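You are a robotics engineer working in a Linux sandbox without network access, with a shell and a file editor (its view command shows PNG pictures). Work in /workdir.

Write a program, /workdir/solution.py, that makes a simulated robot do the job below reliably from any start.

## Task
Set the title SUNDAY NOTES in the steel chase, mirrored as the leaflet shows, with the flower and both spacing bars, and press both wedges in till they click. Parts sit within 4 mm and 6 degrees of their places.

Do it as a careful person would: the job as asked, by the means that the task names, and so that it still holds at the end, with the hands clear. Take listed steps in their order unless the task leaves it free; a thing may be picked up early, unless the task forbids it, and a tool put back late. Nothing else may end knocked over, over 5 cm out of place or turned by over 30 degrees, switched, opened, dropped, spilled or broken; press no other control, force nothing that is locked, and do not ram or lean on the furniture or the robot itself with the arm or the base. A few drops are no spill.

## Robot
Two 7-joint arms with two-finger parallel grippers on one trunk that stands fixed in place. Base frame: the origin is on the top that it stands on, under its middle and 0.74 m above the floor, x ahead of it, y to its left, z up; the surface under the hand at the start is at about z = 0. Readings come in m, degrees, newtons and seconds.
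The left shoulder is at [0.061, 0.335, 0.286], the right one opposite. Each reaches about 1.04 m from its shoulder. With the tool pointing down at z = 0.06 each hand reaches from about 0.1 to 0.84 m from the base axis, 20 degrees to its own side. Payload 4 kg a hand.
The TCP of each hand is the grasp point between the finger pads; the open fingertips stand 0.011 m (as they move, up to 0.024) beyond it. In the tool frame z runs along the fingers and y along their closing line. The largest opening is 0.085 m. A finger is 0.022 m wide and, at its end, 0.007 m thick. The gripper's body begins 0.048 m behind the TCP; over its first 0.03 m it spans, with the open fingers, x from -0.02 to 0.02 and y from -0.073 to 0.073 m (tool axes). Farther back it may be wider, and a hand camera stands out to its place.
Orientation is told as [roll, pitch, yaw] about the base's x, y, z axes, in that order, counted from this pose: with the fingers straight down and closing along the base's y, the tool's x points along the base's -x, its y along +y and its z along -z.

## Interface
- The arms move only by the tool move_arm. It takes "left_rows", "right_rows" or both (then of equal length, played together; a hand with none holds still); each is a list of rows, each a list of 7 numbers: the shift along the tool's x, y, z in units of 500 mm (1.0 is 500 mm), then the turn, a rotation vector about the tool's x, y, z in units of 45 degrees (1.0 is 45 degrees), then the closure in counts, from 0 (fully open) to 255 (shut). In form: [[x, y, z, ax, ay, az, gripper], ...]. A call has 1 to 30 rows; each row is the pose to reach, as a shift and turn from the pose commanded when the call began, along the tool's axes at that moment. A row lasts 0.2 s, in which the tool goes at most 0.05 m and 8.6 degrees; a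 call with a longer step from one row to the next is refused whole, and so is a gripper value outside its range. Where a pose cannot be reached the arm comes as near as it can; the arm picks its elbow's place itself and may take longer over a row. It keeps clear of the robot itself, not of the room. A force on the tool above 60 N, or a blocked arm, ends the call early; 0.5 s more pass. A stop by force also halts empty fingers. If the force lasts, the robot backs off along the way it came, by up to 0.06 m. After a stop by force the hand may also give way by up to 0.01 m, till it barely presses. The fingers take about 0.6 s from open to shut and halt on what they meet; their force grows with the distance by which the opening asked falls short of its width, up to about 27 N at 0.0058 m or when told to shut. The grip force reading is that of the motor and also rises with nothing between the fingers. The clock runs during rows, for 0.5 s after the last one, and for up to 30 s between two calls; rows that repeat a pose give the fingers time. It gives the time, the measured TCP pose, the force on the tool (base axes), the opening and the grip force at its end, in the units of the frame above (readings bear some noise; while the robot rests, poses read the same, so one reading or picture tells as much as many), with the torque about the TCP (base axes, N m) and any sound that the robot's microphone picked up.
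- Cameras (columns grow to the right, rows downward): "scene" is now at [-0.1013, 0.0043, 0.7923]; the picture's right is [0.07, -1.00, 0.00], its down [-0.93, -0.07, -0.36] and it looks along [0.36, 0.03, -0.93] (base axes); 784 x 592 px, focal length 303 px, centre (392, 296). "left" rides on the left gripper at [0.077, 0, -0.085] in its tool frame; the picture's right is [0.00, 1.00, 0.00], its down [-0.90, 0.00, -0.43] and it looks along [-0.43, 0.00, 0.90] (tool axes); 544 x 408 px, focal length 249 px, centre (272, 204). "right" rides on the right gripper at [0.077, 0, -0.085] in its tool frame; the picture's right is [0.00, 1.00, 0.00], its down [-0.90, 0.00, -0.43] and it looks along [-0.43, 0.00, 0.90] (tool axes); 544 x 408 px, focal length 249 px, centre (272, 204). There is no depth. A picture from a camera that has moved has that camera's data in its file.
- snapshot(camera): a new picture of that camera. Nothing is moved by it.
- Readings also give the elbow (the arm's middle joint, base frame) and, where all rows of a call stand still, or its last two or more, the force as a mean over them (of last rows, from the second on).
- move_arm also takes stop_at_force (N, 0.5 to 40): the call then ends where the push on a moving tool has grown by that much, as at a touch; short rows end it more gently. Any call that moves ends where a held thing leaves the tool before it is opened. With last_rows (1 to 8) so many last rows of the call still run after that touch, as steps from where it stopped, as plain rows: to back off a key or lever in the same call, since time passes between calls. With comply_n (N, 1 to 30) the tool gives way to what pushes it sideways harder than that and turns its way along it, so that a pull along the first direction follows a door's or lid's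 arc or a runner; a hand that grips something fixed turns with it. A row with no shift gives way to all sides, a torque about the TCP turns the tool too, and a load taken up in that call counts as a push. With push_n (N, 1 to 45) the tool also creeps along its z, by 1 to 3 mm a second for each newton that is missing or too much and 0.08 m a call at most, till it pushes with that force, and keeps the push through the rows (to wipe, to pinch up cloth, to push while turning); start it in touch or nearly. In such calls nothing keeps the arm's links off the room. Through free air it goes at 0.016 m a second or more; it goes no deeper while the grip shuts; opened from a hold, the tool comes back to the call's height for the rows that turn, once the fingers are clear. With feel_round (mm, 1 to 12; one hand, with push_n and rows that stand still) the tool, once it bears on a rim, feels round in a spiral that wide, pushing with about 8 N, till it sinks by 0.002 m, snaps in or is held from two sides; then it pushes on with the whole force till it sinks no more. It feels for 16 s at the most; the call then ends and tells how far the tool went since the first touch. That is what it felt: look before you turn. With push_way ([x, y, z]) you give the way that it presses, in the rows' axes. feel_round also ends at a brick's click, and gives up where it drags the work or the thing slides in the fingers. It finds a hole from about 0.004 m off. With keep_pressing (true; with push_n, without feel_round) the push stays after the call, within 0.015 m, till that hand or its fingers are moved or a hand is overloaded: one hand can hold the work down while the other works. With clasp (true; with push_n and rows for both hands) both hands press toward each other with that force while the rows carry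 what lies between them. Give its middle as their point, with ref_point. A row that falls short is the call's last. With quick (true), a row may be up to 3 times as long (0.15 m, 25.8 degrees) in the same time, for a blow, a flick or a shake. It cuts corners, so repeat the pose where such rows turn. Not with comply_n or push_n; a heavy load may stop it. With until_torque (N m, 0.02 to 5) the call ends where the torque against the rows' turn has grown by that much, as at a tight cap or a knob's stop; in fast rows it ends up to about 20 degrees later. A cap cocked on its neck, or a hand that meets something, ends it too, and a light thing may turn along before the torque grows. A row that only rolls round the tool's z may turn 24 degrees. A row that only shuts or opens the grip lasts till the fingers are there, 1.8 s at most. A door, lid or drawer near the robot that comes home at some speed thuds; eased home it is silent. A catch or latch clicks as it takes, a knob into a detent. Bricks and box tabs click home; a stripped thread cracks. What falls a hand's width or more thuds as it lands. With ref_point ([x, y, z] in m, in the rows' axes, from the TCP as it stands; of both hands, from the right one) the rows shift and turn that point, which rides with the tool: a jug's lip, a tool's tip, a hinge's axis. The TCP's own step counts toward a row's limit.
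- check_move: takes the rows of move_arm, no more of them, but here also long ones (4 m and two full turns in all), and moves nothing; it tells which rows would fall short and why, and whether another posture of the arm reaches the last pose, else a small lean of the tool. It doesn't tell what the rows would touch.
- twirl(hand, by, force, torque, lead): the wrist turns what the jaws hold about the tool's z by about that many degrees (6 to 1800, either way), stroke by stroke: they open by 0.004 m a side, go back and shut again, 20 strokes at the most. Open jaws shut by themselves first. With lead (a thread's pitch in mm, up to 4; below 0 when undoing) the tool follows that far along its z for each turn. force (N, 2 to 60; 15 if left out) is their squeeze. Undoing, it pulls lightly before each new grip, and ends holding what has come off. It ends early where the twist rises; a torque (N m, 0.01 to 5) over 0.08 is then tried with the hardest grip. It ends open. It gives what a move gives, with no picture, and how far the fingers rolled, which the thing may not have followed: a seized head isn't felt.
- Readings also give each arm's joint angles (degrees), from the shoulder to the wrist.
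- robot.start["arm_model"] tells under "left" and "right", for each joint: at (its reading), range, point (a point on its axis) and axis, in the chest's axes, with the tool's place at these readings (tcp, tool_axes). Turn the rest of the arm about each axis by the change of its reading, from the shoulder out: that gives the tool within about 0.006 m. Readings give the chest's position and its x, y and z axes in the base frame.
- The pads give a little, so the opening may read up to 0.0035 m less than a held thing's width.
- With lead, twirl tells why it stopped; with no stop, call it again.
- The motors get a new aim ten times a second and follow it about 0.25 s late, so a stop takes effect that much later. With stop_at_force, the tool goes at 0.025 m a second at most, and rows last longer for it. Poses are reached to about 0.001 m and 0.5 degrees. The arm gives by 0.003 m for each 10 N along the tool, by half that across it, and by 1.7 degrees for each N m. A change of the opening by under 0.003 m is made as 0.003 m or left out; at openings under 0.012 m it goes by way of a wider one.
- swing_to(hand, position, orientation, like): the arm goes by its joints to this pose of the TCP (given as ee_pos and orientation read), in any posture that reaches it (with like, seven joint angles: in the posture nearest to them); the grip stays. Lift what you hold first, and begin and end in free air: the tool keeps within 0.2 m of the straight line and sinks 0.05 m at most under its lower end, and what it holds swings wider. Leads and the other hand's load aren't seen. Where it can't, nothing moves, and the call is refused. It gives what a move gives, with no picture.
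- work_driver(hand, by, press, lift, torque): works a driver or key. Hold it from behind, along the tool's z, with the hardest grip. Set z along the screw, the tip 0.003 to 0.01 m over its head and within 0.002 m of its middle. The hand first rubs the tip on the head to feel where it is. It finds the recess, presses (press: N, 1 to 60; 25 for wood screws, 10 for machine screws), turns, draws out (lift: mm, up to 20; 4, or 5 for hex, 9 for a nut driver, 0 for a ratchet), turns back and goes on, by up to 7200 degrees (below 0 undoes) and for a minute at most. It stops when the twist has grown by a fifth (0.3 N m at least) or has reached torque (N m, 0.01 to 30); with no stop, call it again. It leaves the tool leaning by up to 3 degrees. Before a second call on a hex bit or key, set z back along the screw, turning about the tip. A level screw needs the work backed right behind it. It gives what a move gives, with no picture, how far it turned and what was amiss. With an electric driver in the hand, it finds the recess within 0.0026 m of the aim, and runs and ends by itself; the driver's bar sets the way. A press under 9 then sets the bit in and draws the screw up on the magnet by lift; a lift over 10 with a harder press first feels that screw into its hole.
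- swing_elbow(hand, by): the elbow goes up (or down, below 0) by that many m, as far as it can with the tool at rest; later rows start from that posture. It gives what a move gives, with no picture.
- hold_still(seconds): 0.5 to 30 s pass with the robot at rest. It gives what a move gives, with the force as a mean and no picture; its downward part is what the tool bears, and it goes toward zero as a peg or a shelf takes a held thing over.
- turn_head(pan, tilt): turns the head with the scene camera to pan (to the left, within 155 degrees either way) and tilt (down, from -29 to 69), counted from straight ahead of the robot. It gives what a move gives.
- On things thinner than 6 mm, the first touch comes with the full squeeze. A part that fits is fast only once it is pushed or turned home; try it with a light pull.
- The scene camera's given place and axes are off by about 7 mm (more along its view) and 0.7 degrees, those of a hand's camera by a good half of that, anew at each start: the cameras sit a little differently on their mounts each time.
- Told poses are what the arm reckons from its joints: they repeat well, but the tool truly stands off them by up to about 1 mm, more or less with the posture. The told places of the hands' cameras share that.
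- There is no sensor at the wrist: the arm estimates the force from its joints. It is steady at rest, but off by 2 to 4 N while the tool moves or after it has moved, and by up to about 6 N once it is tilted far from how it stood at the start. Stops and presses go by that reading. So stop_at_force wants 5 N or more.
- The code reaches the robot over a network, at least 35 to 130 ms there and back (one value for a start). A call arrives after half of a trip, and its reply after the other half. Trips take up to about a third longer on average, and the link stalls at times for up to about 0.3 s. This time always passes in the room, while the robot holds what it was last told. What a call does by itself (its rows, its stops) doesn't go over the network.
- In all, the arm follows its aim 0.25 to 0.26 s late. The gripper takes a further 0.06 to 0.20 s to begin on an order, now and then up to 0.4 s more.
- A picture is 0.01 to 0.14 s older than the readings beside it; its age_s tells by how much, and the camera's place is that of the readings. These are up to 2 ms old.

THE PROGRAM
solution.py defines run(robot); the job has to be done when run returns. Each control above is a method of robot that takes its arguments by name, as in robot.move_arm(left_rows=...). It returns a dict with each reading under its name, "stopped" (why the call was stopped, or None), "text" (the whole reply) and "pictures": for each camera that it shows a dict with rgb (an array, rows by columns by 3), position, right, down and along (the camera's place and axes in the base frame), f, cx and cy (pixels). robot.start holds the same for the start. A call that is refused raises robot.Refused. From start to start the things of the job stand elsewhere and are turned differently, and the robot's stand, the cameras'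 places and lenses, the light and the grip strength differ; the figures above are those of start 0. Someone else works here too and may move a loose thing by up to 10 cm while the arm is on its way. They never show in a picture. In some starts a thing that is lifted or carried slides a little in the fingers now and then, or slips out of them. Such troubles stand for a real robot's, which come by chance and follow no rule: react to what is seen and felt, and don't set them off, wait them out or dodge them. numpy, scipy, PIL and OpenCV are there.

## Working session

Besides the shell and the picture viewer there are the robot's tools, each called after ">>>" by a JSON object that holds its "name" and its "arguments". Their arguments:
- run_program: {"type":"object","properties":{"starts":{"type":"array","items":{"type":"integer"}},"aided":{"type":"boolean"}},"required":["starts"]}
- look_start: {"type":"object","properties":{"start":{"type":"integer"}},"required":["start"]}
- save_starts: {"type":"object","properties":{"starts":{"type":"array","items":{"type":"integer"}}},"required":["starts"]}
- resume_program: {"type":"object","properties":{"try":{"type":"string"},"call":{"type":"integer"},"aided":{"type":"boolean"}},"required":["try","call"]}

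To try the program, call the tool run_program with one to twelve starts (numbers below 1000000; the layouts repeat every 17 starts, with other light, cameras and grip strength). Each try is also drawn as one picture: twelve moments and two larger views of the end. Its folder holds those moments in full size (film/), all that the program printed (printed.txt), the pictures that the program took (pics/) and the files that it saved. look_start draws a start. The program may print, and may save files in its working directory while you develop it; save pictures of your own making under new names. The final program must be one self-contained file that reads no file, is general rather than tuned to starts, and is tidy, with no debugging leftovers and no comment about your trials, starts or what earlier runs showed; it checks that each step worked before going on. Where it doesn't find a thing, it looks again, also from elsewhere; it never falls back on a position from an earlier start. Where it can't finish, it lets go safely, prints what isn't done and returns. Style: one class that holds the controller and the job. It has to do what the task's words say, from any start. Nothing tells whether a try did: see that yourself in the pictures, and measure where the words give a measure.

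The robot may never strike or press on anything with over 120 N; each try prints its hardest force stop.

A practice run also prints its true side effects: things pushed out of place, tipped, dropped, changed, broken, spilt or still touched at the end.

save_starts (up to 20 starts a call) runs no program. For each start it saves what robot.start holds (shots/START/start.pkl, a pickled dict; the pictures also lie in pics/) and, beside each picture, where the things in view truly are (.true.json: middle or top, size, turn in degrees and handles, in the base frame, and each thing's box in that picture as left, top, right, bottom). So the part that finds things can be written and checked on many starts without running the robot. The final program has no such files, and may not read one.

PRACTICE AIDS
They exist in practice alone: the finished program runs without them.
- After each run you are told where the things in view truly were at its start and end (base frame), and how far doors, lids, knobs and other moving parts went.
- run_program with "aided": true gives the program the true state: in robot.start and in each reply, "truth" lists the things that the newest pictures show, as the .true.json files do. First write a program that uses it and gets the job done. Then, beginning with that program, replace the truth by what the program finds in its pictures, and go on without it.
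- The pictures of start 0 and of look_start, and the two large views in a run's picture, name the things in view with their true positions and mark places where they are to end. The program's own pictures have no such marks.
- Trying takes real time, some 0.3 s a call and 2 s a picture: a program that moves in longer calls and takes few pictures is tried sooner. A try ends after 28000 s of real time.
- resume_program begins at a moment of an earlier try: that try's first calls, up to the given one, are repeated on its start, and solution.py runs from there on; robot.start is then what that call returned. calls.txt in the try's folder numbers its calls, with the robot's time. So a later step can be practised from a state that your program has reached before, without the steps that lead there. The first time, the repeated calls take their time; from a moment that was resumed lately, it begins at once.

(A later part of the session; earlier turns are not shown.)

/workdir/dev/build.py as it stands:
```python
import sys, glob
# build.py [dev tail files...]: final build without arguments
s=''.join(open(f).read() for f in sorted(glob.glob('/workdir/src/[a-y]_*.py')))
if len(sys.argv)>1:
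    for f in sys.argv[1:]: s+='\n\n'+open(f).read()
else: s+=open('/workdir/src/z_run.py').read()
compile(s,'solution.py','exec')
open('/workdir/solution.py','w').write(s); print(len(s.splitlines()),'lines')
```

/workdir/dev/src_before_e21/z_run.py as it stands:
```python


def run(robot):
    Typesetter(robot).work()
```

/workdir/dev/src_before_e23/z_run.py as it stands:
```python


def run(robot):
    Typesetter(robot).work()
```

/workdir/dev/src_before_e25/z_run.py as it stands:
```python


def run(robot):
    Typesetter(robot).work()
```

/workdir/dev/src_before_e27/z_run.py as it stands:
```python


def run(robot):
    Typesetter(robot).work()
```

>>> {"name": "run_program", "arguments": {"starts": [40007,39,41004,41005,41010,41013], "aided": true}}

```text
start 40007: the program ran to its end; ended at 924 s after 633 calls; force stops 0; side effects: none; picture: runs/072_start40007/film.png
truly, at the start (base frame, m): letter s block middle [0.137, 0.055, 0.012], turned -140.0 degrees; letter u block middle [0.194, 0.253, 0.012], turned 152.0 degrees; letter n block middle [0.169, -0.21, 0.012], turned -96.0 degrees; letter y block middle [0.58, -0.149, 0.012], turned 9.0 degrees; spacing bar middle [0.52, 0.448, 0.007], turned -129.0 degrees; letter n block middle [0.262, 0.358, 0.017], turned 108.0 degrees; letter o block middle [0.318, -0.135, 0.017], turned -45.0 degrees; letter t block middle [0.136, 0.123, 0.012], turned 155.0 degrees; letter e block middle [0.299, 0.159, 0.016], turned 113.0 degrees; letter s block middle [0.186, 0.317, 0.012], turned 63.0 degrees; flower block middle [0.152, -0.125, 0.012], turned -64.0 degrees; spacing bar middle [0.433, -0.254, 0.007], turned -114.0 degrees; locking wedge middle [0.429, 0.101, 0.009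], turned -176.0 degrees; locking wedge middle [0.405, 0.212, 0.009], turned 96.0 degrees; leaflet middle [0.609, 0.116, 0.133], turned -103.0 degrees; type board middle [0.305, -0.125, 0.003], turned -90.0 degrees
truly, at the end (base frame, m): letter s block middle [0.289, 0.172, 0.016], turned -90.0 degrees; letter u block middle [0.34, 0.103, 0.016], turned -90.0 degrees; letter n block middle [0.289, 0.085, 0.016], turned -90.0 degrees; letter d block middle [0.34, 0.151, 0.016], turned -90.0 degrees; letter a block middle [0.34, 0.173, 0.016], turned -90.0 degrees; letter y block middle [0.34, 0.197, 0.016], turned -90.0 degrees; spacing bar middle [0.264, 0.15, 0.011], turned 90.0 degrees; letter n block middle [0.34, 0.127, 0.016], turned -90.0 degrees; letter o block middle [0.289, 0.109, 0.016], turned -90.0 degrees; letter t block middle [0.289, 0.132, 0.016], turned -90.0 degrees; letter e block middle [0.289, 0.153, 0.016], turned -90.0 degrees; letter s block middle [0.34, 0.082, 0.016], turned -90.0 degrees; flower block middle [0.29, 0.195, 0.016], turned -90.0 degrees; spacing bar middle [0.314, 0.15, 0.011], turned -90.0 degrees; locking wedge middle [0.289, 0.218, 0.021], turned -90.0 degrees; locking wedge middle [0.339, 0.218, 0.021], turned 90.0 degrees
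Trouble: the bar is not in the left hand
The title is set, and both wedges have clicked.
truth of 16 worst mm/yaw/tilt [2.1 0.  0. ] clicks 2
seated 16 time  924 pictures 120 cpu 142

start 39: the program ran to its end; ended at 885 s after 607 calls; force stops 0; side effects: none; picture: runs/072_start39/film.png
truly, at the start (base frame, m): letter s block middle [0.304, -0.089, 0.012], turned -135.0 degrees; letter u block middle [0.911, -0.065, 0.012], turned 60.0 degrees; letter n block middle [0.578, 0.047, 0.016], turned 98.0 degrees; letter d block middle [0.709, 0.169, 0.012], turned -137.0 degrees; letter a block middle [0.646, 0.162, 0.012], turned 92.0 degrees; letter y block middle [0.503, -0.093, 0.012], turned 108.0 degrees; spacing bar middle [0.907, -0.127, 0.007], turned -174.0 degrees; letter n block middle [0.727, 0.292, 0.012], turned -43.0 degrees; letter o block middle [0.451, -0.08, 0.012], turned -161.0 degrees; letter t block middle [0.436, 0.236, 0.012], turned 148.0 degrees; letter e block middle [0.893, 0.021, 0.017], turned 109.0 degrees; letter s block middle [1.016, 0.064, 0.012], turned 89.0 degrees; flower block middle [0.248, 0.12, 0.017], turned 37.0 degrees; spacing bar middle [0.163, -0.073, 0.007], turned 58.0 degrees; locking wedge middle [0.366, -0.143, 0.009], turned 128.0 degrees; locking wedge middle [0.65, -0.083, 0.009], turned 99.0 degrees
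truly, at the end (base frame, m): letter s block middle [0.532, 0.01, 0.016], turned 180.0 degrees; letter u block middle [0.553, 0.01, 0.016], turned 180.0 degrees; letter n block middle [0.577, 0.01, 0.016], turned 180.0 degrees; letter d block middle [0.6, 0.01, 0.016], turned -180.0 degrees; letter a block middle [0.623, 0.01, 0.016], turned -180.0 degrees; letter y block middle [0.646, 0.01, 0.016], turned -180.0 degrees; spacing bar middle [0.6, 0.035, 0.011], turned 0.0 degrees; letter n block middle [0.536, 0.061, 0.016], turned 180.0 degrees; letter o block middle [0.56, 0.061, 0.016], turned 180.0 degrees; letter t block middle [0.583, 0.061, 0.016], turned -180.0 degrees; letter e block middle [0.604, 0.061, 0.016], turned -180.0 degrees; letter s block middle [0.623, 0.061, 0.016], turned -180.0 degrees; flower block middle [0.646, 0.061, 0.016], turned 0.0 degrees; spacing bar middle [0.6, 0.086, 0.011], turned 180.0 degrees; locking wedge middle [0.668, 0.061, 0.021], turned 180.0 degrees; locking wedge middle [0.668, 0.011, 0.021], turned 0.0 degrees
The title is set, and both wedges have clicked.
truth of 16 worst mm/yaw/tilt [1.5 0.1 0. ] clicks 2
seated 16 time  885 pictures 113 cpu 136

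start 41004: the program ran to its end; ended at 882 s after 593 calls; force stops 0; side effects: none; picture: runs/072_start41004/film.png
truly, at the start (base frame, m): letter s block middle [0.333, -0.353, 0.009], turned 76.0 degrees; letter u block middle [0.505, 0.194, 0.012], turned -69.0 degrees; letter n block middle [0.365, -0.081, 0.012], turned -123.0 degrees; letter d block middle [0.448, 0.206, 0.012], turned 96.0 degrees; letter a block middle [0.17, 0.143, 0.012], turned -103.0 degrees; letter y block middle [0.49, -0.057, 0.012], turned -158.0 degrees; spacing bar middle [0.291, 0.188, 0.007], turned -163.0 degrees; letter n block middle [0.512, 0.429, 0.012], turned 119.0 degrees; letter o block middle [0.115, -0.162, 0.012], turned 104.0 degrees; letter t block middle [0.336, -0.196, 0.017], turned 7.0 degrees; letter e block middle [0.468, 0.356, 0.012], turned 88.0 degrees; letter s block middle [0.331, 0.351, 0.017], turned -56.0 degrees; flower block middle [0.256, -0.306, 0.017], turned 19.0 degrees; spacing bar middle [0.474, -0.215, 0.007], turned 132.0 degrees; locking wedge middle [0.188, 0.016, 0.009], turned -130.0 degrees; locking wedge middle [0.517, 0.294, 0.009], turned 154.0 degrees
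truly, at the end (base frame, m): letter s block middle [0.29, 0.072, 0.016], turned -90.0 degrees; letter u block middle [0.34, 0.003, 0.016], turned -90.0 degrees; letter n block middle [0.34, 0.027, 0.016], turned -90.0 degrees; letter d block middle [0.34, 0.051, 0.016], turned -90.0 degrees; letter a block middle [0.34, 0.073, 0.016], turned -90.0 degrees; letter y block middle [0.34, 0.097, 0.016], turned -90.0 degrees; spacing bar middle [0.315, 0.05, 0.011], turned -90.0 degrees; letter n block middle [0.29, -0.015, 0.016], turned -90.0 degrees; letter o block middle [0.29, 0.009, 0.016], turned -90.0 degrees; letter t block middle [0.29, 0.032, 0.016], turned -90.0 degrees; letter e block middle [0.29, 0.053, 0.016], turned -90.0 degrees; letter s block middle [0.34, -0.018, 0.016], turned -90.0 degrees; flower block middle [0.29, 0.095, 0.016], turned -90.0 degrees; spacing bar middle [0.264, 0.05, 0.011], turned 90.0 degrees; locking wedge middle [0.339, 0.118, 0.021], turned -90.0 degrees; locking wedge middle [0.289, 0.118, 0.021], turned 90.0 degrees
Trouble: stopped in row 15 (left hand): the held thing left the tool; the commanded pose is now the measured one
Trouble: stopped in row 15 (right hand): the held thing left the tool; the commanded pose is now the measured one
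The title is set, and both wedges have clicked.
truth of 16 worst mm/yaw/tilt [1.1 0.1 0. ] clicks 2
seated 16 time  882 pictures 118 cpu 147

start 41005: the program ran to its end; ended at 702 s after 498 calls; force stops 0; side effects: none; picture: runs/072_start41005/film.png
truly, at the start (base frame, m): letter s block middle [0.264, -0.196, 0.012], turned 20.0 degrees; letter u block middle [0.225, 0.171, 0.012], turned -74.0 degrees; letter n block middle [0.144, -0.181, 0.012], turned -118.0 degrees; letter d block middle [0.534, 0.401, 0.012], turned 100.0 degrees; letter a block middle [0.397, 0.183, 0.012], turned 122.0 degrees; letter y block middle [0.274, -0.288, 0.012], turned -33.0 degrees; spacing bar middle [0.462, 0.305, 0.007], turned -133.0 degrees; letter n block middle [0.149, 0.01, 0.012], turned 65.0 degrees; letter o block middle [0.312, -0.077, 0.014], turned 30.0 degrees; letter t block middle [0.435, 0.067, 0.012], turned 9.0 degrees; letter e block middle [0.325, 0.446, 0.014], turned -144.0 degrees; letter s block middle [0.152, 0.244, 0.012], turned -128.0 degrees; flower block middle [0.309, -0.353, 0.012], turned -7.0 degrees; spacing bar middle [0.45, -0.049, 0.007], turned 128.0 degrees; locking wedge middle [0.41, 0.126, 0.009], turned -76.0 degrees; locking wedge middle [0.488, 0.145, 0.009], turned 40.0 degrees
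truly, at the end (base frame, m): letter s block middle [0.34, -0.018, 0.016], turned -90.0 degrees; letter u block middle [0.34, 0.003, 0.016], turned -90.0 degrees; letter n block middle [0.29, -0.015, 0.016], turned -90.0 degrees; letter d block middle [0.34, 0.05, 0.016], turned -90.0 degrees; letter a block middle [0.34, 0.073, 0.016], turned -90.0 degrees; letter y block middle [0.34, 0.097, 0.016], turned -90.0 degrees; spacing bar middle [0.315, 0.05, 0.011], turned -90.0 degrees; letter n block middle [0.34, 0.027, 0.016], turned -90.0 degrees; letter o block middle [0.29, 0.009, 0.016], turned 90.0 degrees; letter t block middle [0.29, 0.032, 0.016], turned -90.0 degrees; letter e block middle [0.29, 0.053, 0.016], turned -90.0 degrees; letter s block middle [0.29, 0.073, 0.016], turned -90.0 degrees; flower block middle [0.29, 0.095, 0.016], turned -90.0 degrees; spacing bar middle [0.264, 0.05, 0.011], turned 90.0 degrees; locking wedge middle [0.339, 0.118, 0.021], turned -90.0 degrees; locking wedge middle [0.289, 0.118, 0.021], turned 89.0 degrees
Trouble: the bar does not touch where it should
The title is set, and both wedges have clicked.
truth of 16 worst mm/yaw/tilt [1.7 0.9 0. ] clicks 2
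seated 16 time  702 pictures 91 cpu 94

start 41010: the program ran to its end; ended at 949 s after 649 calls; force stops 0; side effects: none; picture: runs/072_start41010/film.png
truly, at the start (base frame, m): letter s block middle [0.137, 0.055, 0.012], turned -140.0 degrees; letter u block middle [0.194, 0.253, 0.012], turned 152.0 degrees; letter n block middle [0.169, -0.21, 0.012], turned -96.0 degrees; letter y block middle [0.58, -0.149, 0.012], turned 9.0 degrees; spacing bar middle [0.52, 0.448, 0.007], turned -129.0 degrees; letter n block middle [0.262, 0.358, 0.017], turned 108.0 degrees; letter o block middle [0.318, -0.135, 0.017], turned -45.0 degrees; letter t block middle [0.136, 0.123, 0.012], turned 155.0 degrees; letter e block middle [0.299, 0.159, 0.016], turned 113.0 degrees; letter s block middle [0.186, 0.317, 0.012], turned 63.0 degrees; flower block middle [0.152, -0.125, 0.012], turned -64.0 degrees; spacing bar middle [0.433, -0.254, 0.007], turned -114.0 degrees; locking wedge middle [0.429, 0.101, 0.009], turned -176.0 degrees; locking wedge middle [0.405, 0.212, 0.009], turned 96.0 degrees; leaflet middle [0.609, 0.116, 0.133], turned -103.0 degrees; type board middle [0.305, -0.125, 0.003], turned -90.0 degrees
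truly, at the end (base frame, m): letter s block middle [0.29, 0.172, 0.016], turned -90.0 degrees; letter u block middle [0.34, 0.103, 0.016], turned -90.0 degrees; letter n block middle [0.29, 0.085, 0.016], turned -90.0 degrees; letter d block middle [0.34, 0.15, 0.016], turned -90.0 degrees; letter a block middle [0.34, 0.173, 0.016], turned -90.0 degrees; letter y block middle [0.34, 0.197, 0.016], turned -90.0 degrees; spacing bar middle [0.315, 0.15, 0.011], turned -90.0 degrees; letter n block middle [0.34, 0.127, 0.016], turned -90.0 degrees; letter o block middle [0.29, 0.109, 0.016], turned -90.0 degrees; letter t block middle [0.29, 0.132, 0.016], turned -90.0 degrees; letter e block middle [0.29, 0.153, 0.016], turned -90.0 degrees; letter s block middle [0.34, 0.082, 0.016], turned -90.0 degrees; flower block middle [0.29, 0.195, 0.016], turned -90.0 degrees; spacing bar middle [0.264, 0.15, 0.011], turned 90.0 degrees; locking wedge middle [0.289, 0.218, 0.021], turned 90.0 degrees; locking wedge middle [0.339, 0.218, 0.021], turned 90.0 degrees
The title is set, and both wedges have clicked.
truth of 16 worst mm/yaw/tilt [1.4 0.1 0. ] clicks 2
seated 16 time  949 pictures 123 cpu 153

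start 41013: the program ran to its end; ended at 813 s after 549 calls; force stops 0; side effects: none; picture: runs/072_start41013/film.png
truly, at the start (base frame, m): letter s block middle [0.238, -0.361, 0.017], turned 5.0 degrees; letter u block middle [0.305, -0.041, 0.016], turned 49.0 degrees; letter n block middle [0.229, -0.189, 0.012], turned -111.0 degrees; letter d block middle [0.196, 0.051, 0.012], turned -126.0 degrees; letter a block middle [0.297, 0.156, 0.017], turned 99.0 degrees; letter y block middle [0.445, -0.19, 0.012], turned 90.0 degrees; spacing bar middle [0.239, 0.366, 0.007], turned -167.0 degrees; letter n block middle [0.476, 0.257, 0.012], turned -86.0 degrees; letter o block middle [0.496, -0.052, 0.012], turned 13.0 degrees; letter t block middle [0.408, -0.09, 0.012], turned -4.0 degrees; letter e block middle [0.44, -0.031, 0.012], turned -126.0 degrees; letter s block middle [0.176, -0.106, 0.012], turned -13.0 degrees; flower block middle [0.497, -0.231, 0.012], turned -59.0 degrees; spacing bar middle [0.539, -0.33, 0.007], turned 135.0 degrees; locking wedge middle [0.114, 0.0, 0.009], turned 26.0 degrees; locking wedge middle [0.452, 0.078, 0.009], turned 179.0 degrees
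truly, at the end (base frame, m): letter s block middle [0.29, -0.028, 0.016], turned -90.0 degrees; letter u block middle [0.34, -0.097, 0.016], turned -90.0 degrees; letter n block middle [0.34, -0.073, 0.016], turned -90.0 degrees; letter d block middle [0.34, -0.05, 0.016], turned -90.0 degrees; letter a block middle [0.34, -0.027, 0.016], turned -90.0 degrees; letter y block middle [0.34, -0.004, 0.016], turned -90.0 degrees; spacing bar middle [0.315, -0.05, 0.011], turned 90.0 degrees; letter n block middle [0.29, -0.115, 0.016], turned -90.0 degrees; letter o block middle [0.29, -0.091, 0.016], turned 90.0 degrees; letter t block middle [0.29, -0.068, 0.016], turned -90.0 degrees; letter e block middle [0.29, -0.047, 0.016], turned -90.0 degrees; letter s block middle [0.34, -0.118, 0.016], turned -90.0 degrees; flower block middle [0.289, -0.005, 0.016], turned -90.0 degrees; spacing bar middle [0.264, -0.05, 0.011], turned -90.0 degrees; locking wedge middle [0.289, 0.018, 0.021], turned -90.0 degrees; locking wedge middle [0.339, 0.018, 0.021], turned 90.0 degrees
The title is set, and both wedges have clicked.
truth of 16 worst mm/yaw/tilt [2.5 0.  0. ] clicks 2
seated 16 time  813 pictures 106 cpu 133
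```

```bash
cd /workdir && python dev/build.py && cp solution.py dev/final_candidate5.py && awk 'length>120' solution.py | wc -l; python -m pyflakes solution.py 2>&1 | head; grep -n "open(\|pickle\|truth\|import os" solution.py
```

```text
2144 lines
0
python3.13: No module named pyflakes
```

>>> {"name": "run_program", "arguments": {"starts": [40013,40014,40015,40016,40017,40018,40019,40020,40021,40022,40023,40024]}}

```text
start 40013: the program ran to its end; ended at 862 s after 633 calls; force stops 0; side effects: none; picture: runs/073_start40013/film.png
truly, at the start (base frame, m): letter s block middle [0.582, -0.215, 0.012], turned 176.0 degrees; letter u block middle [0.405, 0.13, 0.012], turned 110.0 degrees; letter n block middle [0.182, -0.341, 0.012], turned -177.0 degrees; letter d block middle [0.188, 0.056, 0.012], turned 139.0 degrees; letter a block middle [0.453, 0.297, 0.012], turned 167.0 degrees; letter y block middle [0.133, -0.221, 0.012], turned 165.0 degrees; spacing bar middle [0.317, 0.495, 0.007], turned -59.0 degrees; letter n block middle [0.273, 0.254, 0.017], turned 66.0 degrees; letter o block middle [0.302, -0.403, 0.012], turned -174.0 degrees; letter t block middle [0.194, -0.039, 0.012], turned -37.0 degrees; letter e block middle [0.316, 0.105, 0.016], turned 131.0 degrees; letter s block middle [0.46, 0.196, 0.012], turned -153.0 degrees; flower block middle [0.381, -0.178, 0.017], turned 136.0 degrees; spacing bar middle [0.423, -0.024, 0.007], turned 123.0 degrees; locking wedge middle [0.485, 0.086, 0.009], turned -171.0 degrees; locking wedge middle [0.349, 0.195, 0.009], turned -176.0 degrees
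truly, at the end (base frame, m): letter s block middle [0.289, 0.073, 0.016], turned -90.0 degrees; letter u block middle [0.34, 0.003, 0.016], turned -90.0 degrees; letter n block middle [0.29, -0.014, 0.016], turned -90.0 degrees; letter d block middle [0.34, 0.051, 0.016], turned -90.0 degrees; letter a block middle [0.34, 0.073, 0.016], turned -90.0 degrees; letter y block middle [0.34, 0.096, 0.016], turned -90.0 degrees; spacing bar middle [0.264, 0.05, 0.011], turned -90.0 degrees; letter n block middle [0.34, 0.027, 0.016], turned -90.0 degrees; letter o block middle [0.29, 0.01, 0.016], turned -90.0 degrees; letter t block middle [0.29, 0.033, 0.016], turned -90.0 degrees; letter e block middle [0.289, 0.054, 0.016], turned -90.0 degrees; letter s block middle [0.34, -0.018, 0.016], turned -90.0 degrees; flower block middle [0.289, 0.095, 0.016], turned -90.0 degrees; spacing bar middle [0.315, 0.05, 0.011], turned 90.0 degrees; locking wedge middle [0.289, 0.118, 0.021], turned -90.0 degrees; locking wedge middle [0.339, 0.118, 0.021], turned -90.0 degrees
Trouble: stopped in row 16 (right hand): the held thing left the tool; the commanded pose is now the measured one
Trouble: stopped in row 10 (right hand): the held thing left the tool; the commanded pose is now the measured one
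The title is set, and both wedges have clicked.

start 40014: the program ran to its end; ended at 719 s after 499 calls; force stops 0; side effects: none; picture: runs/073_start40014/film.png
truly, at the start (base frame, m): letter s block middle [0.497, 0.116, 0.012], turned 99.0 degrees; letter u block middle [0.136, 0.181, 0.012], turned 37.0 degrees; letter n block middle [0.198, 0.178, 0.012], turned 81.0 degrees; letter d block middle [0.454, 0.279, 0.012], turned -62.0 degrees; letter a block middle [0.408, 0.21, 0.012], turned 75.0 degrees; letter y block middle [0.11, 0.04, 0.012], turned -57.0 degrees; spacing bar middle [0.434, 0.414, 0.007], turned -95.0 degrees; letter n block middle [0.226, 0.52, 0.017], turned -110.0 degrees; letter o block middle [0.166, 0.098, 0.012], turned 46.0 degrees; letter t block middle [0.527, -0.125, 0.012], turned -139.0 degrees; letter s block middle [0.512, 0.416, 0.012], turned 120.0 degrees; flower block middle [0.399, -0.296, 0.012], turned -107.0 degrees; spacing bar middle [0.437, -0.115, 0.007], turned -90.0 degrees; locking wedge middle [0.485, 0.193, 0.009], turned -62.0 degrees; locking wedge middle [0.481, 0.0, 0.009], turned -84.0 degrees; type board middle [0.305, -0.125, 0.003], turned -90.0 degrees
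truly, at the end (base frame, m): letter s block middle [0.34, 0.082, 0.016], turned -90.0 degrees; letter u block middle [0.34, 0.103, 0.016], turned -90.0 degrees; letter n block middle [0.34, 0.127, 0.016], turned -90.0 degrees; letter d block middle [0.34, 0.15, 0.016], turned -90.0 degrees; letter a block middle [0.34, 0.173, 0.016], turned -90.0 degrees; letter y block middle [0.34, 0.196, 0.016], turned -90.0 degrees; spacing bar middle [0.264, 0.15, 0.011], turned -90.0 degrees; letter n block middle [0.289, 0.085, 0.016], turned -90.0 degrees; letter o block middle [0.289, 0.109, 0.016], turned 90.0 degrees; letter t block middle [0.289, 0.132, 0.016], turned -90.0 degrees; letter e block middle [0.29, 0.153, 0.016], turned -90.0 degrees; letter s block middle [0.29, 0.173, 0.016], turned -90.0 degrees; flower block middle [0.29, 0.195, 0.016], turned 90.0 degrees; spacing bar middle [0.315, 0.15, 0.011], turned -90.0 degrees; locking wedge middle [0.339, 0.218, 0.021], turned -90.0 degrees; locking wedge middle [0.289, 0.218, 0.021], turned -90.0 degrees
The title is set, and both wedges have clicked.

start 40015: the program ran to its end; ended at 823 s after 581 calls; force stops 0; side effects: none; picture: runs/073_start40015/film.png
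truly, at the start (base frame, m): letter s block middle [0.548, -0.07, 0.012], turned -100.0 degrees; letter u block middle [0.687, 0.239, 0.012], turned 116.0 degrees; letter n block middle [0.466, 0.001, 0.012], turned 1.0 degrees; letter d block middle [0.652, -0.064, 0.012], turned -75.0 degrees; letter a block middle [0.617, -0.137, 0.012], turned 26.0 degrees; letter y block middle [0.637, 0.048, 0.016], turned -19.0 degrees; spacing bar middle [0.841, 0.291, 0.007], turned 132.0 degrees; letter n block middle [0.964, -0.136, 0.012], turned -29.0 degrees; letter o block middle [0.533, -0.15, 0.012], turned 26.0 degrees; letter t block middle [0.618, 0.171, 0.012], turned -82.0 degrees; letter e block middle [0.579, 0.042, 0.016], turned 29.0 degrees; letter s block middle [0.819, -0.201, 0.012], turned 68.0 degrees; flower block middle [0.224, 0.219, 0.012], turned 14.0 degrees; spacing bar middle [0.34, -0.103, 0.007], turned 35.0 degrees; locking wedge middle [0.455, -0.081, 0.009], turned -91.0 degrees; locking wedge middle [0.713, -0.026, 0.009], turned 151.0 degrees
truly, at the end (base frame, m): letter s block middle [0.532, 0.01, 0.016], turned 180.0 degrees; letter u block middle [0.553, 0.01, 0.016], turned 180.0 degrees; letter n block middle [0.577, 0.01, 0.016], turned 180.0 degrees; letter d block middle [0.6, 0.01, 0.016], turned 180.0 degrees; letter a block middle [0.623, 0.01, 0.016], turned 180.0 degrees; letter y block middle [0.647, 0.01, 0.016], turned 180.0 degrees; spacing bar middle [0.6, 0.035, 0.011], turned 0.0 degrees; letter n block middle [0.535, 0.06, 0.016], turned 180.0 degrees; letter o block middle [0.559, 0.06, 0.016], turned 180.0 degrees; letter t block middle [0.582, 0.06, 0.016], turned 180.0 degrees; letter e block middle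 [0.603, 0.06, 0.016], turned 180.0 degrees; letter s block middle [0.623, 0.06, 0.016], turned 180.0 degrees; flower block middle [0.645, 0.06, 0.016], turned 0.0 degrees; spacing bar middle [0.6, 0.086, 0.011], turned 0.0 degrees; locking wedge middle [0.668, 0.061, 0.021], turned 179.0 degrees; locking wedge middle [0.668, 0.011, 0.021], turned -180.0 degrees
The title is set, and both wedges have clicked.

start 40016: the program ran to its end; ended at 804 s after 558 calls; force stops 0; side effects: none; picture: runs/073_start40016/film.png
truly, at the start (base frame, m): letter s block middle [0.505, -0.277, 0.012], turned 177.0 degrees; letter u block middle [0.242, 0.219, 0.017], turned 102.0 degrees; letter n block middle [0.334, -0.365, 0.017], turned 107.0 degrees; letter d block middle [0.175, 0.223, 0.017], turned -67.0 degrees; letter a block middle [0.223, 0.141, 0.017], turned 39.0 degrees; letter y block middle [0.415, 0.041, 0.012], turned 104.0 degrees; spacing bar middle [0.413, 0.203, 0.007], turned -93.0 degrees; letter n block middle [0.481, 0.198, 0.012], turned -33.0 degrees; letter o block middle [0.217, -0.35, 0.015], turned 105.0 degrees; letter t block middle [0.288, -0.163, 0.015], turned -175.0 degrees; letter e block middle [0.29, -0.022, 0.016], turned 6.0 degrees; letter s block middle [0.461, -0.121, 0.012], turned -70.0 degrees; flower block middle [0.381, -0.206, 0.014], turned 0.0 degrees; spacing bar middle [0.416, -0.332, 0.007], turned 87.0 degrees; locking wedge middle [0.474, 0.105, 0.009], turned -132.0 degrees; locking wedge middle [0.074, -0.188, 0.009], turned -11.0 degrees
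truly, at the end (base frame, m): letter s block middle [0.29, -0.028, 0.016], turned -90.0 degrees; letter u block middle [0.34, -0.097, 0.016], turned -90.0 degrees; letter n block middle [0.289, -0.115, 0.016], turned -90.0 degrees; letter d block middle [0.34, -0.049, 0.016], turned -90.0 degrees; letter a block middle [0.34, -0.027, 0.016], turned -90.0 degrees; letter y block middle [0.34, -0.003, 0.016], turned -90.0 degrees; spacing bar middle [0.264, -0.05, 0.011], turned 90.0 degrees; letter n block middle [0.34, -0.073, 0.016], turned -90.0 degrees; letter o block middle [0.29, -0.091, 0.016], turned 90.0 degrees; letter t block middle [0.29, -0.068, 0.016], turned -90.0 degrees; letter e block middle [0.29, -0.047, 0.016], turned -90.0 degrees; letter s block middle [0.34, -0.118, 0.016], turned -90.0 degrees; flower block middle [0.29, -0.005, 0.016], turned -90.0 degrees; spacing bar middle [0.315, -0.05, 0.011], turned 90.0 degrees; locking wedge middle [0.339, 0.018, 0.021], turned -90.0 degrees; locking wedge middle [0.289, 0.018, 0.021], turned 89.0 degrees
The title is set, and both wedges have clicked.

start 40017: the program ran to its end; ended at 802 s after 553 calls; force stops 0; side effects: none; picture: runs/073_start40017/film.png
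truly, at the start (base frame, m): letter s block middle [0.402, -0.26, 0.012], turned -78.0 degrees; letter u block middle [0.373, 0.348, 0.017], turned -49.0 degrees; letter n block middle [0.48, -0.253, 0.012], turned -48.0 degrees; letter d block middle [0.184, 0.243, 0.012], turned -2.0 degrees; letter a block middle [0.155, 0.305, 0.012], turned -126.0 degrees; letter y block middle [0.402, -0.014, 0.012], turned 11.0 degrees; spacing bar middle [0.509, 0.433, 0.007], turned 90.0 degrees; letter n block middle [0.335, 0.511, 0.017], turned -102.0 degrees; letter o block middle [0.462, 0.093, 0.012], turned 14.0 degrees; letter t block middle [0.3, 0.177, 0.016], turned -21.0 degrees; letter e block middle [0.402, 0.149, 0.012], turned -7.0 degrees; flower block middle [0.144, -0.005, 0.017], turned -55.0 degrees; spacing bar middle [0.509, -0.144, 0.007], turned -7.0 degrees; locking wedge middle [0.47, 0.168, 0.009], turned 146.0 degrees; locking wedge middle [0.466, 0.278, 0.009], turned -15.0 degrees; type board middle [0.305, 0.425, 0.003], turned -90.0 degrees
truly, at the end (base frame, m): letter s block middle [0.34, 0.082, 0.016], turned -90.0 degrees; letter u block middle [0.34, 0.103, 0.016], turned -90.0 degrees; letter n block middle [0.29, 0.085, 0.016], turned -90.0 degrees; letter d block middle [0.34, 0.151, 0.016], turned -90.0 degrees; letter a block middle [0.34, 0.173, 0.016], turned -90.0 degrees; letter y block middle [0.34, 0.197, 0.016], turned -90.0 degrees; spacing bar middle [0.315, 0.15, 0.011], turned 90.0 degrees; letter n block middle [0.34, 0.128, 0.016], turned -90.0 degrees; letter o block middle [0.29, 0.109, 0.016], turned 90.0 degrees; letter t block middle [0.29, 0.132, 0.016], turned -90.0 degrees; letter e block middle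 [0.29, 0.153, 0.016], turned -90.0 degrees; letter s block middle [0.29, 0.172, 0.016], turned -90.0 degrees; flower block middle [0.29, 0.195, 0.016], turned -90.0 degrees; spacing bar middle [0.265, 0.15, 0.011], turned 90.0 degrees; locking wedge middle [0.339, 0.218, 0.021], turned 90.0 degrees; locking wedge middle [0.289, 0.218, 0.021], turned -90.0 degrees
The title is set, and both wedges have clicked.

start 40018: the program ran to its end; ended at 752 s after 529 calls; force stops 0; side effects: none; picture: runs/073_start40018/film.png
truly, at the start (base frame, m): letter s block middle [0.333, -0.353, 0.009], turned 76.0 degrees; letter u block middle [0.505, 0.194, 0.012], turned -69.0 degrees; letter n block middle [0.365, -0.081, 0.012], turned -123.0 degrees; letter d block middle [0.448, 0.206, 0.012], turned 96.0 degrees; letter a block middle [0.17, 0.143, 0.012], turned -103.0 degrees; letter y block middle [0.49, -0.057, 0.012], turned -158.0 degrees; spacing bar middle [0.291, 0.188, 0.007], turned -163.0 degrees; letter n block middle [0.512, 0.429, 0.012], turned 119.0 degrees; letter o block middle [0.115, -0.162, 0.012], turned 104.0 degrees; letter t block middle [0.336, -0.196, 0.017], turned 7.0 degrees; letter e block middle [0.468, 0.356, 0.012], turned 88.0 degrees; letter s block middle [0.331, 0.351, 0.017], turned -56.0 degrees; flower block middle [0.256, -0.306, 0.017], turned 19.0 degrees; spacing bar middle [0.474, -0.215, 0.007], turned 132.0 degrees; locking wedge middle [0.188, 0.016, 0.009], turned -130.0 degrees; locking wedge middle [0.517, 0.294, 0.009], turned 154.0 degrees
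truly, at the end (base frame, m): letter s block middle [0.29, 0.073, 0.016], turned -90.0 degrees; letter u block middle [0.34, 0.003, 0.016], turned -90.0 degrees; letter n block middle [0.34, 0.027, 0.016], turned -90.0 degrees; letter d block middle [0.34, 0.051, 0.016], turned -90.0 degrees; letter a block middle [0.34, 0.073, 0.016], turned -90.0 degrees; letter y block middle [0.34, 0.096, 0.016], turned -90.0 degrees; spacing bar middle [0.315, 0.05, 0.011], turned 90.0 degrees; letter n block middle [0.289, -0.015, 0.016], turned -90.0 degrees; letter o block middle [0.29, 0.009, 0.016], turned -90.0 degrees; letter t block middle [0.29, 0.032, 0.016], turned -90.0 degrees; letter e block middle [0.29, 0.053, 0.016], turned -90.0 degrees; letter s block middle [0.34, -0.018, 0.016], turned -90.0 degrees; flower block middle [0.289, 0.095, 0.016], turned 90.0 degrees; spacing bar middle [0.264, 0.05, 0.011], turned 90.0 degrees; locking wedge middle [0.339, 0.118, 0.021], turned -90.0 degrees; locking wedge middle [0.289, 0.118, 0.021], turned -90.0 degrees
The title is set, and both wedges have clicked.

start 40019: the program ran to its end; ended at 748 s after 519 calls; force stops 0; side effects: none; picture: runs/073_start40019/film.png
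truly, at the start (base frame, m): letter s block middle [0.264, -0.196, 0.012], turned 20.0 degrees; letter u block middle [0.225, 0.17, 0.012], turned -74.0 degrees; letter n block middle [0.144, -0.181, 0.012], turned -118.0 degrees; letter d block middle [0.534, 0.401, 0.012], turned 100.0 degrees; letter a block middle [0.398, 0.183, 0.012], turned 122.0 degrees; letter y block middle [0.274, -0.288, 0.012], turned -33.0 degrees; spacing bar middle [0.462, 0.304, 0.007], turned -133.0 degrees; letter n block middle [0.149, 0.01, 0.012], turned 65.0 degrees; letter o block middle [0.312, -0.077, 0.014], turned 30.0 degrees; letter t block middle [0.436, 0.067, 0.012], turned 9.0 degrees; letter e block middle [0.325, 0.446, 0.014], turned -144.0 degrees; letter s block middle [0.152, 0.244, 0.012], turned -128.0 degrees; flower block middle [0.309, -0.353, 0.012], turned -7.0 degrees; spacing bar middle [0.45, -0.049, 0.007], turned 128.0 degrees; locking wedge middle [0.41, 0.126, 0.009], turned -76.0 degrees; locking wedge middle [0.488, 0.145, 0.009], turned 40.0 degrees
truly, at the end (base frame, m): letter s block middle [0.34, -0.018, 0.016], turned -90.0 degrees; letter u block middle [0.34, 0.004, 0.016], turned -90.0 degrees; letter n block middle [0.29, -0.014, 0.016], turned -90.0 degrees; letter d block middle [0.34, 0.051, 0.016], turned -90.0 degrees; letter a block middle [0.34, 0.074, 0.016], turned -90.0 degrees; letter y block middle [0.34, 0.097, 0.016], turned -90.0 degrees; spacing bar middle [0.315, 0.05, 0.011], turned -90.0 degrees; letter n block middle [0.34, 0.028, 0.016], turned -90.0 degrees; letter o block middle [0.29, 0.01, 0.016], turned 90.0 degrees; letter t block middle [0.29, 0.033, 0.016], turned -90.0 degrees; letter e block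 middle [0.29, 0.054, 0.016], turned -90.0 degrees; letter s block middle [0.29, 0.073, 0.016], turned -90.0 degrees; flower block middle [0.29, 0.096, 0.016], turned 90.0 degrees; spacing bar middle [0.265, 0.05, 0.011], turned 90.0 degrees; locking wedge middle [0.339, 0.118, 0.021], turned -90.0 degrees; locking wedge middle [0.289, 0.118, 0.021], turned 90.0 degrees
Trouble: stopped in row 4 (left hand): the force on the tool changed by as much as was asked; the commanded pose now lies on the row's line, as far along as the tool got
Trouble: the E is not in the left hand
The title is set, and both wedges have clicked.

start 40020: the program ran to its end; ended at 861 s after 552 calls; force stops 0; side effects: none; picture: runs/073_start40020/film.png
truly, at the start (base frame, m): letter s block middle [0.214, 0.122, 0.017], turned -32.0 degrees; letter n block middle [0.33, -0.041, 0.017], turned -145.0 degrees; letter d block middle [0.237, 0.453, 0.015], turned -126.0 degrees; letter a block middle [0.36, 0.558, 0.017], turned -109.0 degrees; letter y block middle [0.066, 0.134, 0.012], turned -114.0 degrees; spacing bar middle [0.016, 0.625, 0.007], turned -102.0 degrees; letter n block middle [0.431, 0.582, 0.012], turned -97.0 degrees; letter o block middle [0.185, -0.021, 0.017], turned 96.0 degrees; letter t block middle [0.321, 0.14, 0.015], turned 167.0 degrees; letter e block middle [0.44, 0.36, 0.012], turned -94.0 degrees; flower block middle [0.275, -0.176, 0.012], turned 25.0 degrees; spacing bar middle [0.392, 0.077, 0.007], turned -102.0 degrees; locking wedge middle [0.38, 0.264, 0.009], turned 47.0 degrees; locking wedge middle [0.108, 0.224, 0.009], turned 127.0 degrees; type board middle [0.255, 0.025, 0.003], turned -90.0 degrees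; type board middle [0.289, 0.559, 0.003], turned -98.0 degrees
truly, at the end (base frame, m): letter s block middle [0.29, 0.232, 0.016], turned -90.0 degrees; letter u block middle [0.29, 0.253, 0.016], turned -90.0 degrees; letter n block middle [0.24, 0.235, 0.016], turned -90.0 degrees; letter d block middle [0.289, 0.301, 0.016], turned -90.0 degrees; letter a block middle [0.289, 0.323, 0.016], turned -90.0 degrees; letter y block middle [0.289, 0.347, 0.016], turned -90.0 degrees; spacing bar middle [0.214, 0.3, 0.011], turned 90.0 degrees; letter n block middle [0.289, 0.277, 0.016], turned -90.0 degrees; letter o block middle [0.239, 0.259, 0.016], turned 90.0 degrees; letter t block middle [0.239, 0.282, 0.016], turned -90.0 degrees; letter e block middle [0.239, 0.303, 0.016], turned -90.0 degrees; letter s block middle [0.239, 0.322, 0.016], turned -90.0 degrees; flower block middle [0.239, 0.345, 0.016], turned -90.0 degrees; spacing bar middle [0.264, 0.3, 0.011], turned -90.0 degrees; locking wedge middle [0.239, 0.368, 0.021], turned 90.0 degrees; locking wedge middle [0.289, 0.368, 0.021], turned -90.0 degrees
The title is set, and both wedges have clicked.

start 40021: the program ran to its end; ended at 826 s after 561 calls; force stops 0; side effects: none; picture: runs/073_start40021/film.png
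truly, at the start (base frame, m): letter s block middle [0.5, -0.325, 0.012], turned -124.0 degrees; letter u block middle [0.168, 0.219, 0.015], turned 79.0 degrees; letter d block middle [0.171, 0.114, 0.012], turned -81.0 degrees; letter a block middle [0.341, 0.07, 0.012], turned 69.0 degrees; letter y block middle [0.289, -0.232, 0.017], turned -58.0 degrees; spacing bar middle [0.454, 0.316, 0.007], turned 61.0 degrees; letter n block middle [0.459, -0.005, 0.012], turned -130.0 degrees; letter o block middle [0.464, -0.445, 0.012], turned -134.0 degrees; letter t block middle [0.327, -0.009, 0.016], turned -25.0 degrees; letter e block middle [0.416, 0.054, 0.012], turned 50.0 degrees; letter s block middle [0.494, 0.189, 0.012], turned 41.0 degrees; flower block middle [0.394, -0.401, 0.015], turned 99.0 degrees; spacing bar middle [0.459, -0.142, 0.007], turned -58.0 degrees; locking wedge middle [0.442, 0.115, 0.009], turned 79.0 degrees; locking wedge middle [0.198, -0.211, 0.009], turned -103.0 degrees; leaflet middle [0.641, -0.077, 0.133], turned -86.0 degrees
truly, at the end (base frame, m): letter s block middle [0.29, -0.028, 0.016], turned -90.0 degrees; letter u block middle [0.34, -0.097, 0.016], turned -90.0 degrees; letter n block middle [0.29, -0.115, 0.016], turned -90.0 degrees; letter d block middle [0.34, -0.049, 0.016], turned -90.0 degrees; letter a block middle [0.34, -0.027, 0.016], turned -90.0 degrees; letter y block middle [0.34, -0.003, 0.016], turned -90.0 degrees; spacing bar middle [0.264, -0.05, 0.011], turned -90.0 degrees; letter n block middle [0.34, -0.072, 0.016], turned -90.0 degrees; letter o block middle [0.29, -0.091, 0.016], turned -90.0 degrees; letter t block middle [0.29, -0.068, 0.016], turned -90.0 degrees; letter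 e block middle [0.29, -0.047, 0.016], turned -90.0 degrees; letter s block middle [0.34, -0.118, 0.016], turned -90.0 degrees; flower block middle [0.29, -0.005, 0.016], turned 90.0 degrees; spacing bar middle [0.315, -0.05, 0.011], turned -90.0 degrees; locking wedge middle [0.289, 0.018, 0.021], turned -91.0 degrees; locking wedge middle [0.339, 0.018, 0.021], turned -90.0 degrees
Trouble: the arm fell short
Trouble: the E is not in the right hand
The title is set, and both wedges have clicked.

start 40022: the program ran to its end; ended at 719 s after 509 calls; force stops 0; side effects: none; picture: runs/073_start40022/film.png
truly, at the start (base frame, m): letter s block middle [0.04, 0.109, 0.012], turned 32.0 degrees; letter u block middle [0.552, -0.065, 0.012], turned -77.0 degrees; letter n block middle [0.204, 0.02, 0.017], turned -73.0 degrees; letter d block middle [0.912, 0.028, 0.014], turned -61.0 degrees; letter a block middle [0.728, -0.07, 0.012], turned -80.0 degrees; letter y block middle [0.186, -0.068, 0.012], turned 46.0 degrees; spacing bar middle [0.658, 0.248, 0.007], turned 170.0 degrees; letter n block middle [0.813, 0.024, 0.017], turned -166.0 degrees; letter o block middle [0.361, -0.12, 0.012], turned 91.0 degrees; letter t block middle [0.545, -0.147, 0.012], turned 17.0 degrees; letter e block middle [0.745, 0.094, 0.017], turned -132.0 degrees; letter s block middle [0.87, -0.111, 0.012], turned -97.0 degrees; flower block middle [0.106, 0.025, 0.015], turned 114.0 degrees; spacing bar middle [0.359, -0.066, 0.007], turned 5.0 degrees; locking wedge middle [0.198, -0.131, 0.009], turned -134.0 degrees; locking wedge middle [0.616, 0.166, 0.009], turned -36.0 degrees
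truly, at the end (base frame, m): letter s block middle [0.432, 0.01, 0.016], turned 180.0 degrees; letter u block middle [0.453, 0.01, 0.016], turned 180.0 degrees; letter n block middle [0.477, 0.01, 0.016], turned 180.0 degrees; letter d block middle [0.5, 0.01, 0.016], turned 180.0 degrees; letter a block middle [0.523, 0.01, 0.016], turned 180.0 degrees; letter y block middle [0.546, 0.01, 0.016], turned 180.0 degrees; spacing bar middle [0.5, 0.085, 0.011], turned 180.0 degrees; letter n block middle [0.436, 0.06, 0.016], turned 180.0 degrees; letter o block middle [0.46, 0.06, 0.016], turned 180.0 degrees; letter t block middle [0.483, 0.06, 0.016], turned 180.0 degrees; letter e block middle [0.504, 0.06, 0.016], turned 180.0 degrees; letter s block middle [0.523, 0.06, 0.016], turned 180.0 degrees; flower block middle [0.546, 0.06, 0.016], turned 180.0 degrees; spacing bar middle [0.5, 0.035, 0.011], turned 0.0 degrees; locking wedge middle [0.568, 0.061, 0.021], turned 180.0 degrees; locking wedge middle [0.568, 0.011, 0.021], turned -1.0 degrees
The title is set, and both wedges have clicked.

start 40023: the program ran to its end; ended at 850 s after 615 calls; force stops 0; side effects: none; picture: runs/073_start40023/film.png
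truly, at the start (base frame, m): letter s block middle [0.304, -0.089, 0.012], turned -135.0 degrees; letter u block middle [0.911, -0.065, 0.012], turned 60.0 degrees; letter n block middle [0.578, 0.047, 0.016], turned 98.0 degrees; letter d block middle [0.709, 0.169, 0.012], turned -137.0 degrees; letter a block middle [0.646, 0.162, 0.012], turned 92.0 degrees; letter y block middle [0.503, -0.093, 0.012], turned 108.0 degrees; spacing bar middle [0.907, -0.127, 0.007], turned -174.0 degrees; letter n block middle [0.727, 0.292, 0.012], turned -43.0 degrees; letter o block middle [0.451, -0.08, 0.012], turned -161.0 degrees; letter t block middle [0.436, 0.236, 0.012], turned 148.0 degrees; letter e block middle [0.893, 0.021, 0.017], turned 109.0 degrees; letter s block middle [1.016, 0.064, 0.012], turned 89.0 degrees; flower block middle [0.248, 0.12, 0.017], turned 37.0 degrees; spacing bar middle [0.163, -0.073, 0.007], turned 58.0 degrees; locking wedge middle [0.366, -0.143, 0.009], turned 128.0 degrees; locking wedge middle [0.65, -0.083, 0.009], turned 99.0 degrees
truly, at the end (base frame, m): letter s block middle [0.532, 0.01, 0.016], turned 180.0 degrees; letter u block middle [0.553, 0.01, 0.016], turned 180.0 degrees; letter n block middle [0.577, 0.01, 0.016], turned 180.0 degrees; letter d block middle [0.6, 0.01, 0.016], turned 180.0 degrees; letter a block middle [0.623, 0.01, 0.016], turned 180.0 degrees; letter y block middle [0.646, 0.01, 0.016], turned 180.0 degrees; spacing bar middle [0.6, 0.035, 0.011], turned 0.0 degrees; letter n block middle [0.535, 0.06, 0.016], turned -180.0 degrees; letter o block middle [0.559, 0.06, 0.016], turned -180.0 degrees; letter t block middle [0.582, 0.061, 0.016], turned -180.0 degrees; letter e block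 middle [0.603, 0.06, 0.016], turned -180.0 degrees; letter s block middle [0.622, 0.06, 0.016], turned -180.0 degrees; flower block middle [0.644, 0.061, 0.016], turned 0.0 degrees; spacing bar middle [0.6, 0.086, 0.011], turned 0.0 degrees; locking wedge middle [0.668, 0.061, 0.021], turned -180.0 degrees; locking wedge middle [0.668, 0.011, 0.021], turned -180.0 degrees
The title is set, and both wedges have clicked.

start 40024: the program ran to its end; ended at 939 s after 661 calls; force stops 0; side effects: none; picture: runs/073_start40024/film.png
truly, at the start (base frame, m): letter s block middle [0.137, 0.055, 0.012], turned -140.0 degrees; letter u block middle [0.194, 0.253, 0.012], turned 152.0 degrees; letter n block middle [0.169, -0.21, 0.012], turned -96.0 degrees; letter d block middle [0.2, 0.484, 0.011], turned 177.0 degrees; letter y block middle [0.58, -0.149, 0.012], turned 9.0 degrees; spacing bar middle [0.52, 0.448, 0.007], turned -129.0 degrees; letter n block middle [0.262, 0.358, 0.017], turned 108.0 degrees; letter o block middle [0.318, -0.135, 0.017], turned -45.0 degrees; letter t block middle [0.136, 0.123, 0.012], turned 155.0 degrees; letter e block middle [0.299, 0.159, 0.016], turned 113.0 degrees; letter s block middle [0.186, 0.317, 0.012], turned 63.0 degrees; flower block middle [0.152, -0.125, 0.012], turned -64.0 degrees; spacing bar middle [0.433, -0.254, 0.007], turned -114.0 degrees; locking wedge middle [0.429, 0.101, 0.009], turned -176.0 degrees; locking wedge middle [0.405, 0.212, 0.009], turned 96.0 degrees; leaflet middle [0.609, 0.116, 0.133], turned -103.0 degrees
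truly, at the end (base frame, m): letter s block middle [0.289, 0.172, 0.016], turned -90.0 degrees; letter u block middle [0.34, 0.103, 0.016], turned -90.0 degrees; letter n block middle [0.289, 0.085, 0.016], turned -90.0 degrees; letter d block middle [0.34, 0.15, 0.016], turned -90.0 degrees; letter a block middle [0.34, 0.173, 0.016], turned -90.0 degrees; letter y block middle [0.34, 0.196, 0.016], turned -90.0 degrees; spacing bar middle [0.264, 0.15, 0.011], turned 90.0 degrees; letter n block middle [0.34, 0.127, 0.016], turned -90.0 degrees; letter o block middle [0.289, 0.109, 0.016], turned -90.0 degrees; letter t block middle [0.289, 0.132, 0.016], turned -90.0 degrees; letter e block middle [0.289, 0.153, 0.016], turned -90.0 degrees; letter s block middle [0.34, 0.082, 0.016], turned -90.0 degrees; flower block middle [0.289, 0.194, 0.016], turned -90.0 degrees; spacing bar middle [0.314, 0.15, 0.011], turned -90.0 degrees; locking wedge middle [0.289, 0.218, 0.021], turned -90.0 degrees; locking wedge middle [0.339, 0.218, 0.021], turned 90.0 degrees
Trouble: stopped in row 18 (right hand): the held thing left the tool; the commanded pose is now the measured one
Trouble: stopped in row 13 (right hand): the held thing left the tool; the commanded pose is now the measured one
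The title is set, and both wedges have clicked.
```

```bash
cd /workdir && cmp solution.py dev/final_candidate5.py && echo same && cat dev/t60.py && python dev/t60.py 073 && cat runs/073_start40019/printed.txt runs/073_start40021/printed.txt
```

```text
same
import sys,glob,json,cv2,numpy as np
tiles=[]
for r in sorted(glob.glob(f'/workdir/runs/{sys.argv[1]}_*')):
    fs=sorted(f for f in glob.glob(r+'/pics/*.png')+glob.glob(r+'/pics/*.jpg') if 'scene' not in f)
    im=cv2.imread(fs[-1]); b,g,rr=[im[...,i].astype(float)+5 for i in range(3)]
    m=(np.log(b/rr)>0.35)&(b>40)
    n,lab,st,c=cv2.connectedComponentsWithStats(m.astype(np.uint8)); k=np.argsort(-st[1:,4])[:2]+1
    cx,cy=c[k].mean(0)
    t=cv2.getRectSubPix(im,(330,300),(float(cx),float(cy))); t=cv2.resize(t,(440,400),interpolation=cv2.INTER_CUBIC)
    t=np.clip(t*(120/np.median(t)),0,255).astype(np.uint8)
    cv2.putText(t,r.split('start')[-1],(5,22),0,0.8,(0,255,255),2); tiles.append(t)
while len(tiles)%4: tiles.append(tiles[0]*0)
cv2.imwrite('/workdir/dev/m1.png',np.vstack([np.hstack(tiles[i:i+4]) for i in range(0,len(tiles),4)]))
Trouble: stopped in row 4 (left hand): the force on the tool changed by as much as was asked; the commanded pose now lies on the row's line, as far along as the tool got
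Trouble: the E is not in the left hand
The title is set, and both wedges have clicked.
Trouble: the arm fell short
Trouble: the E is not in the right hand
The title is set, and both wedges have clicked.
```

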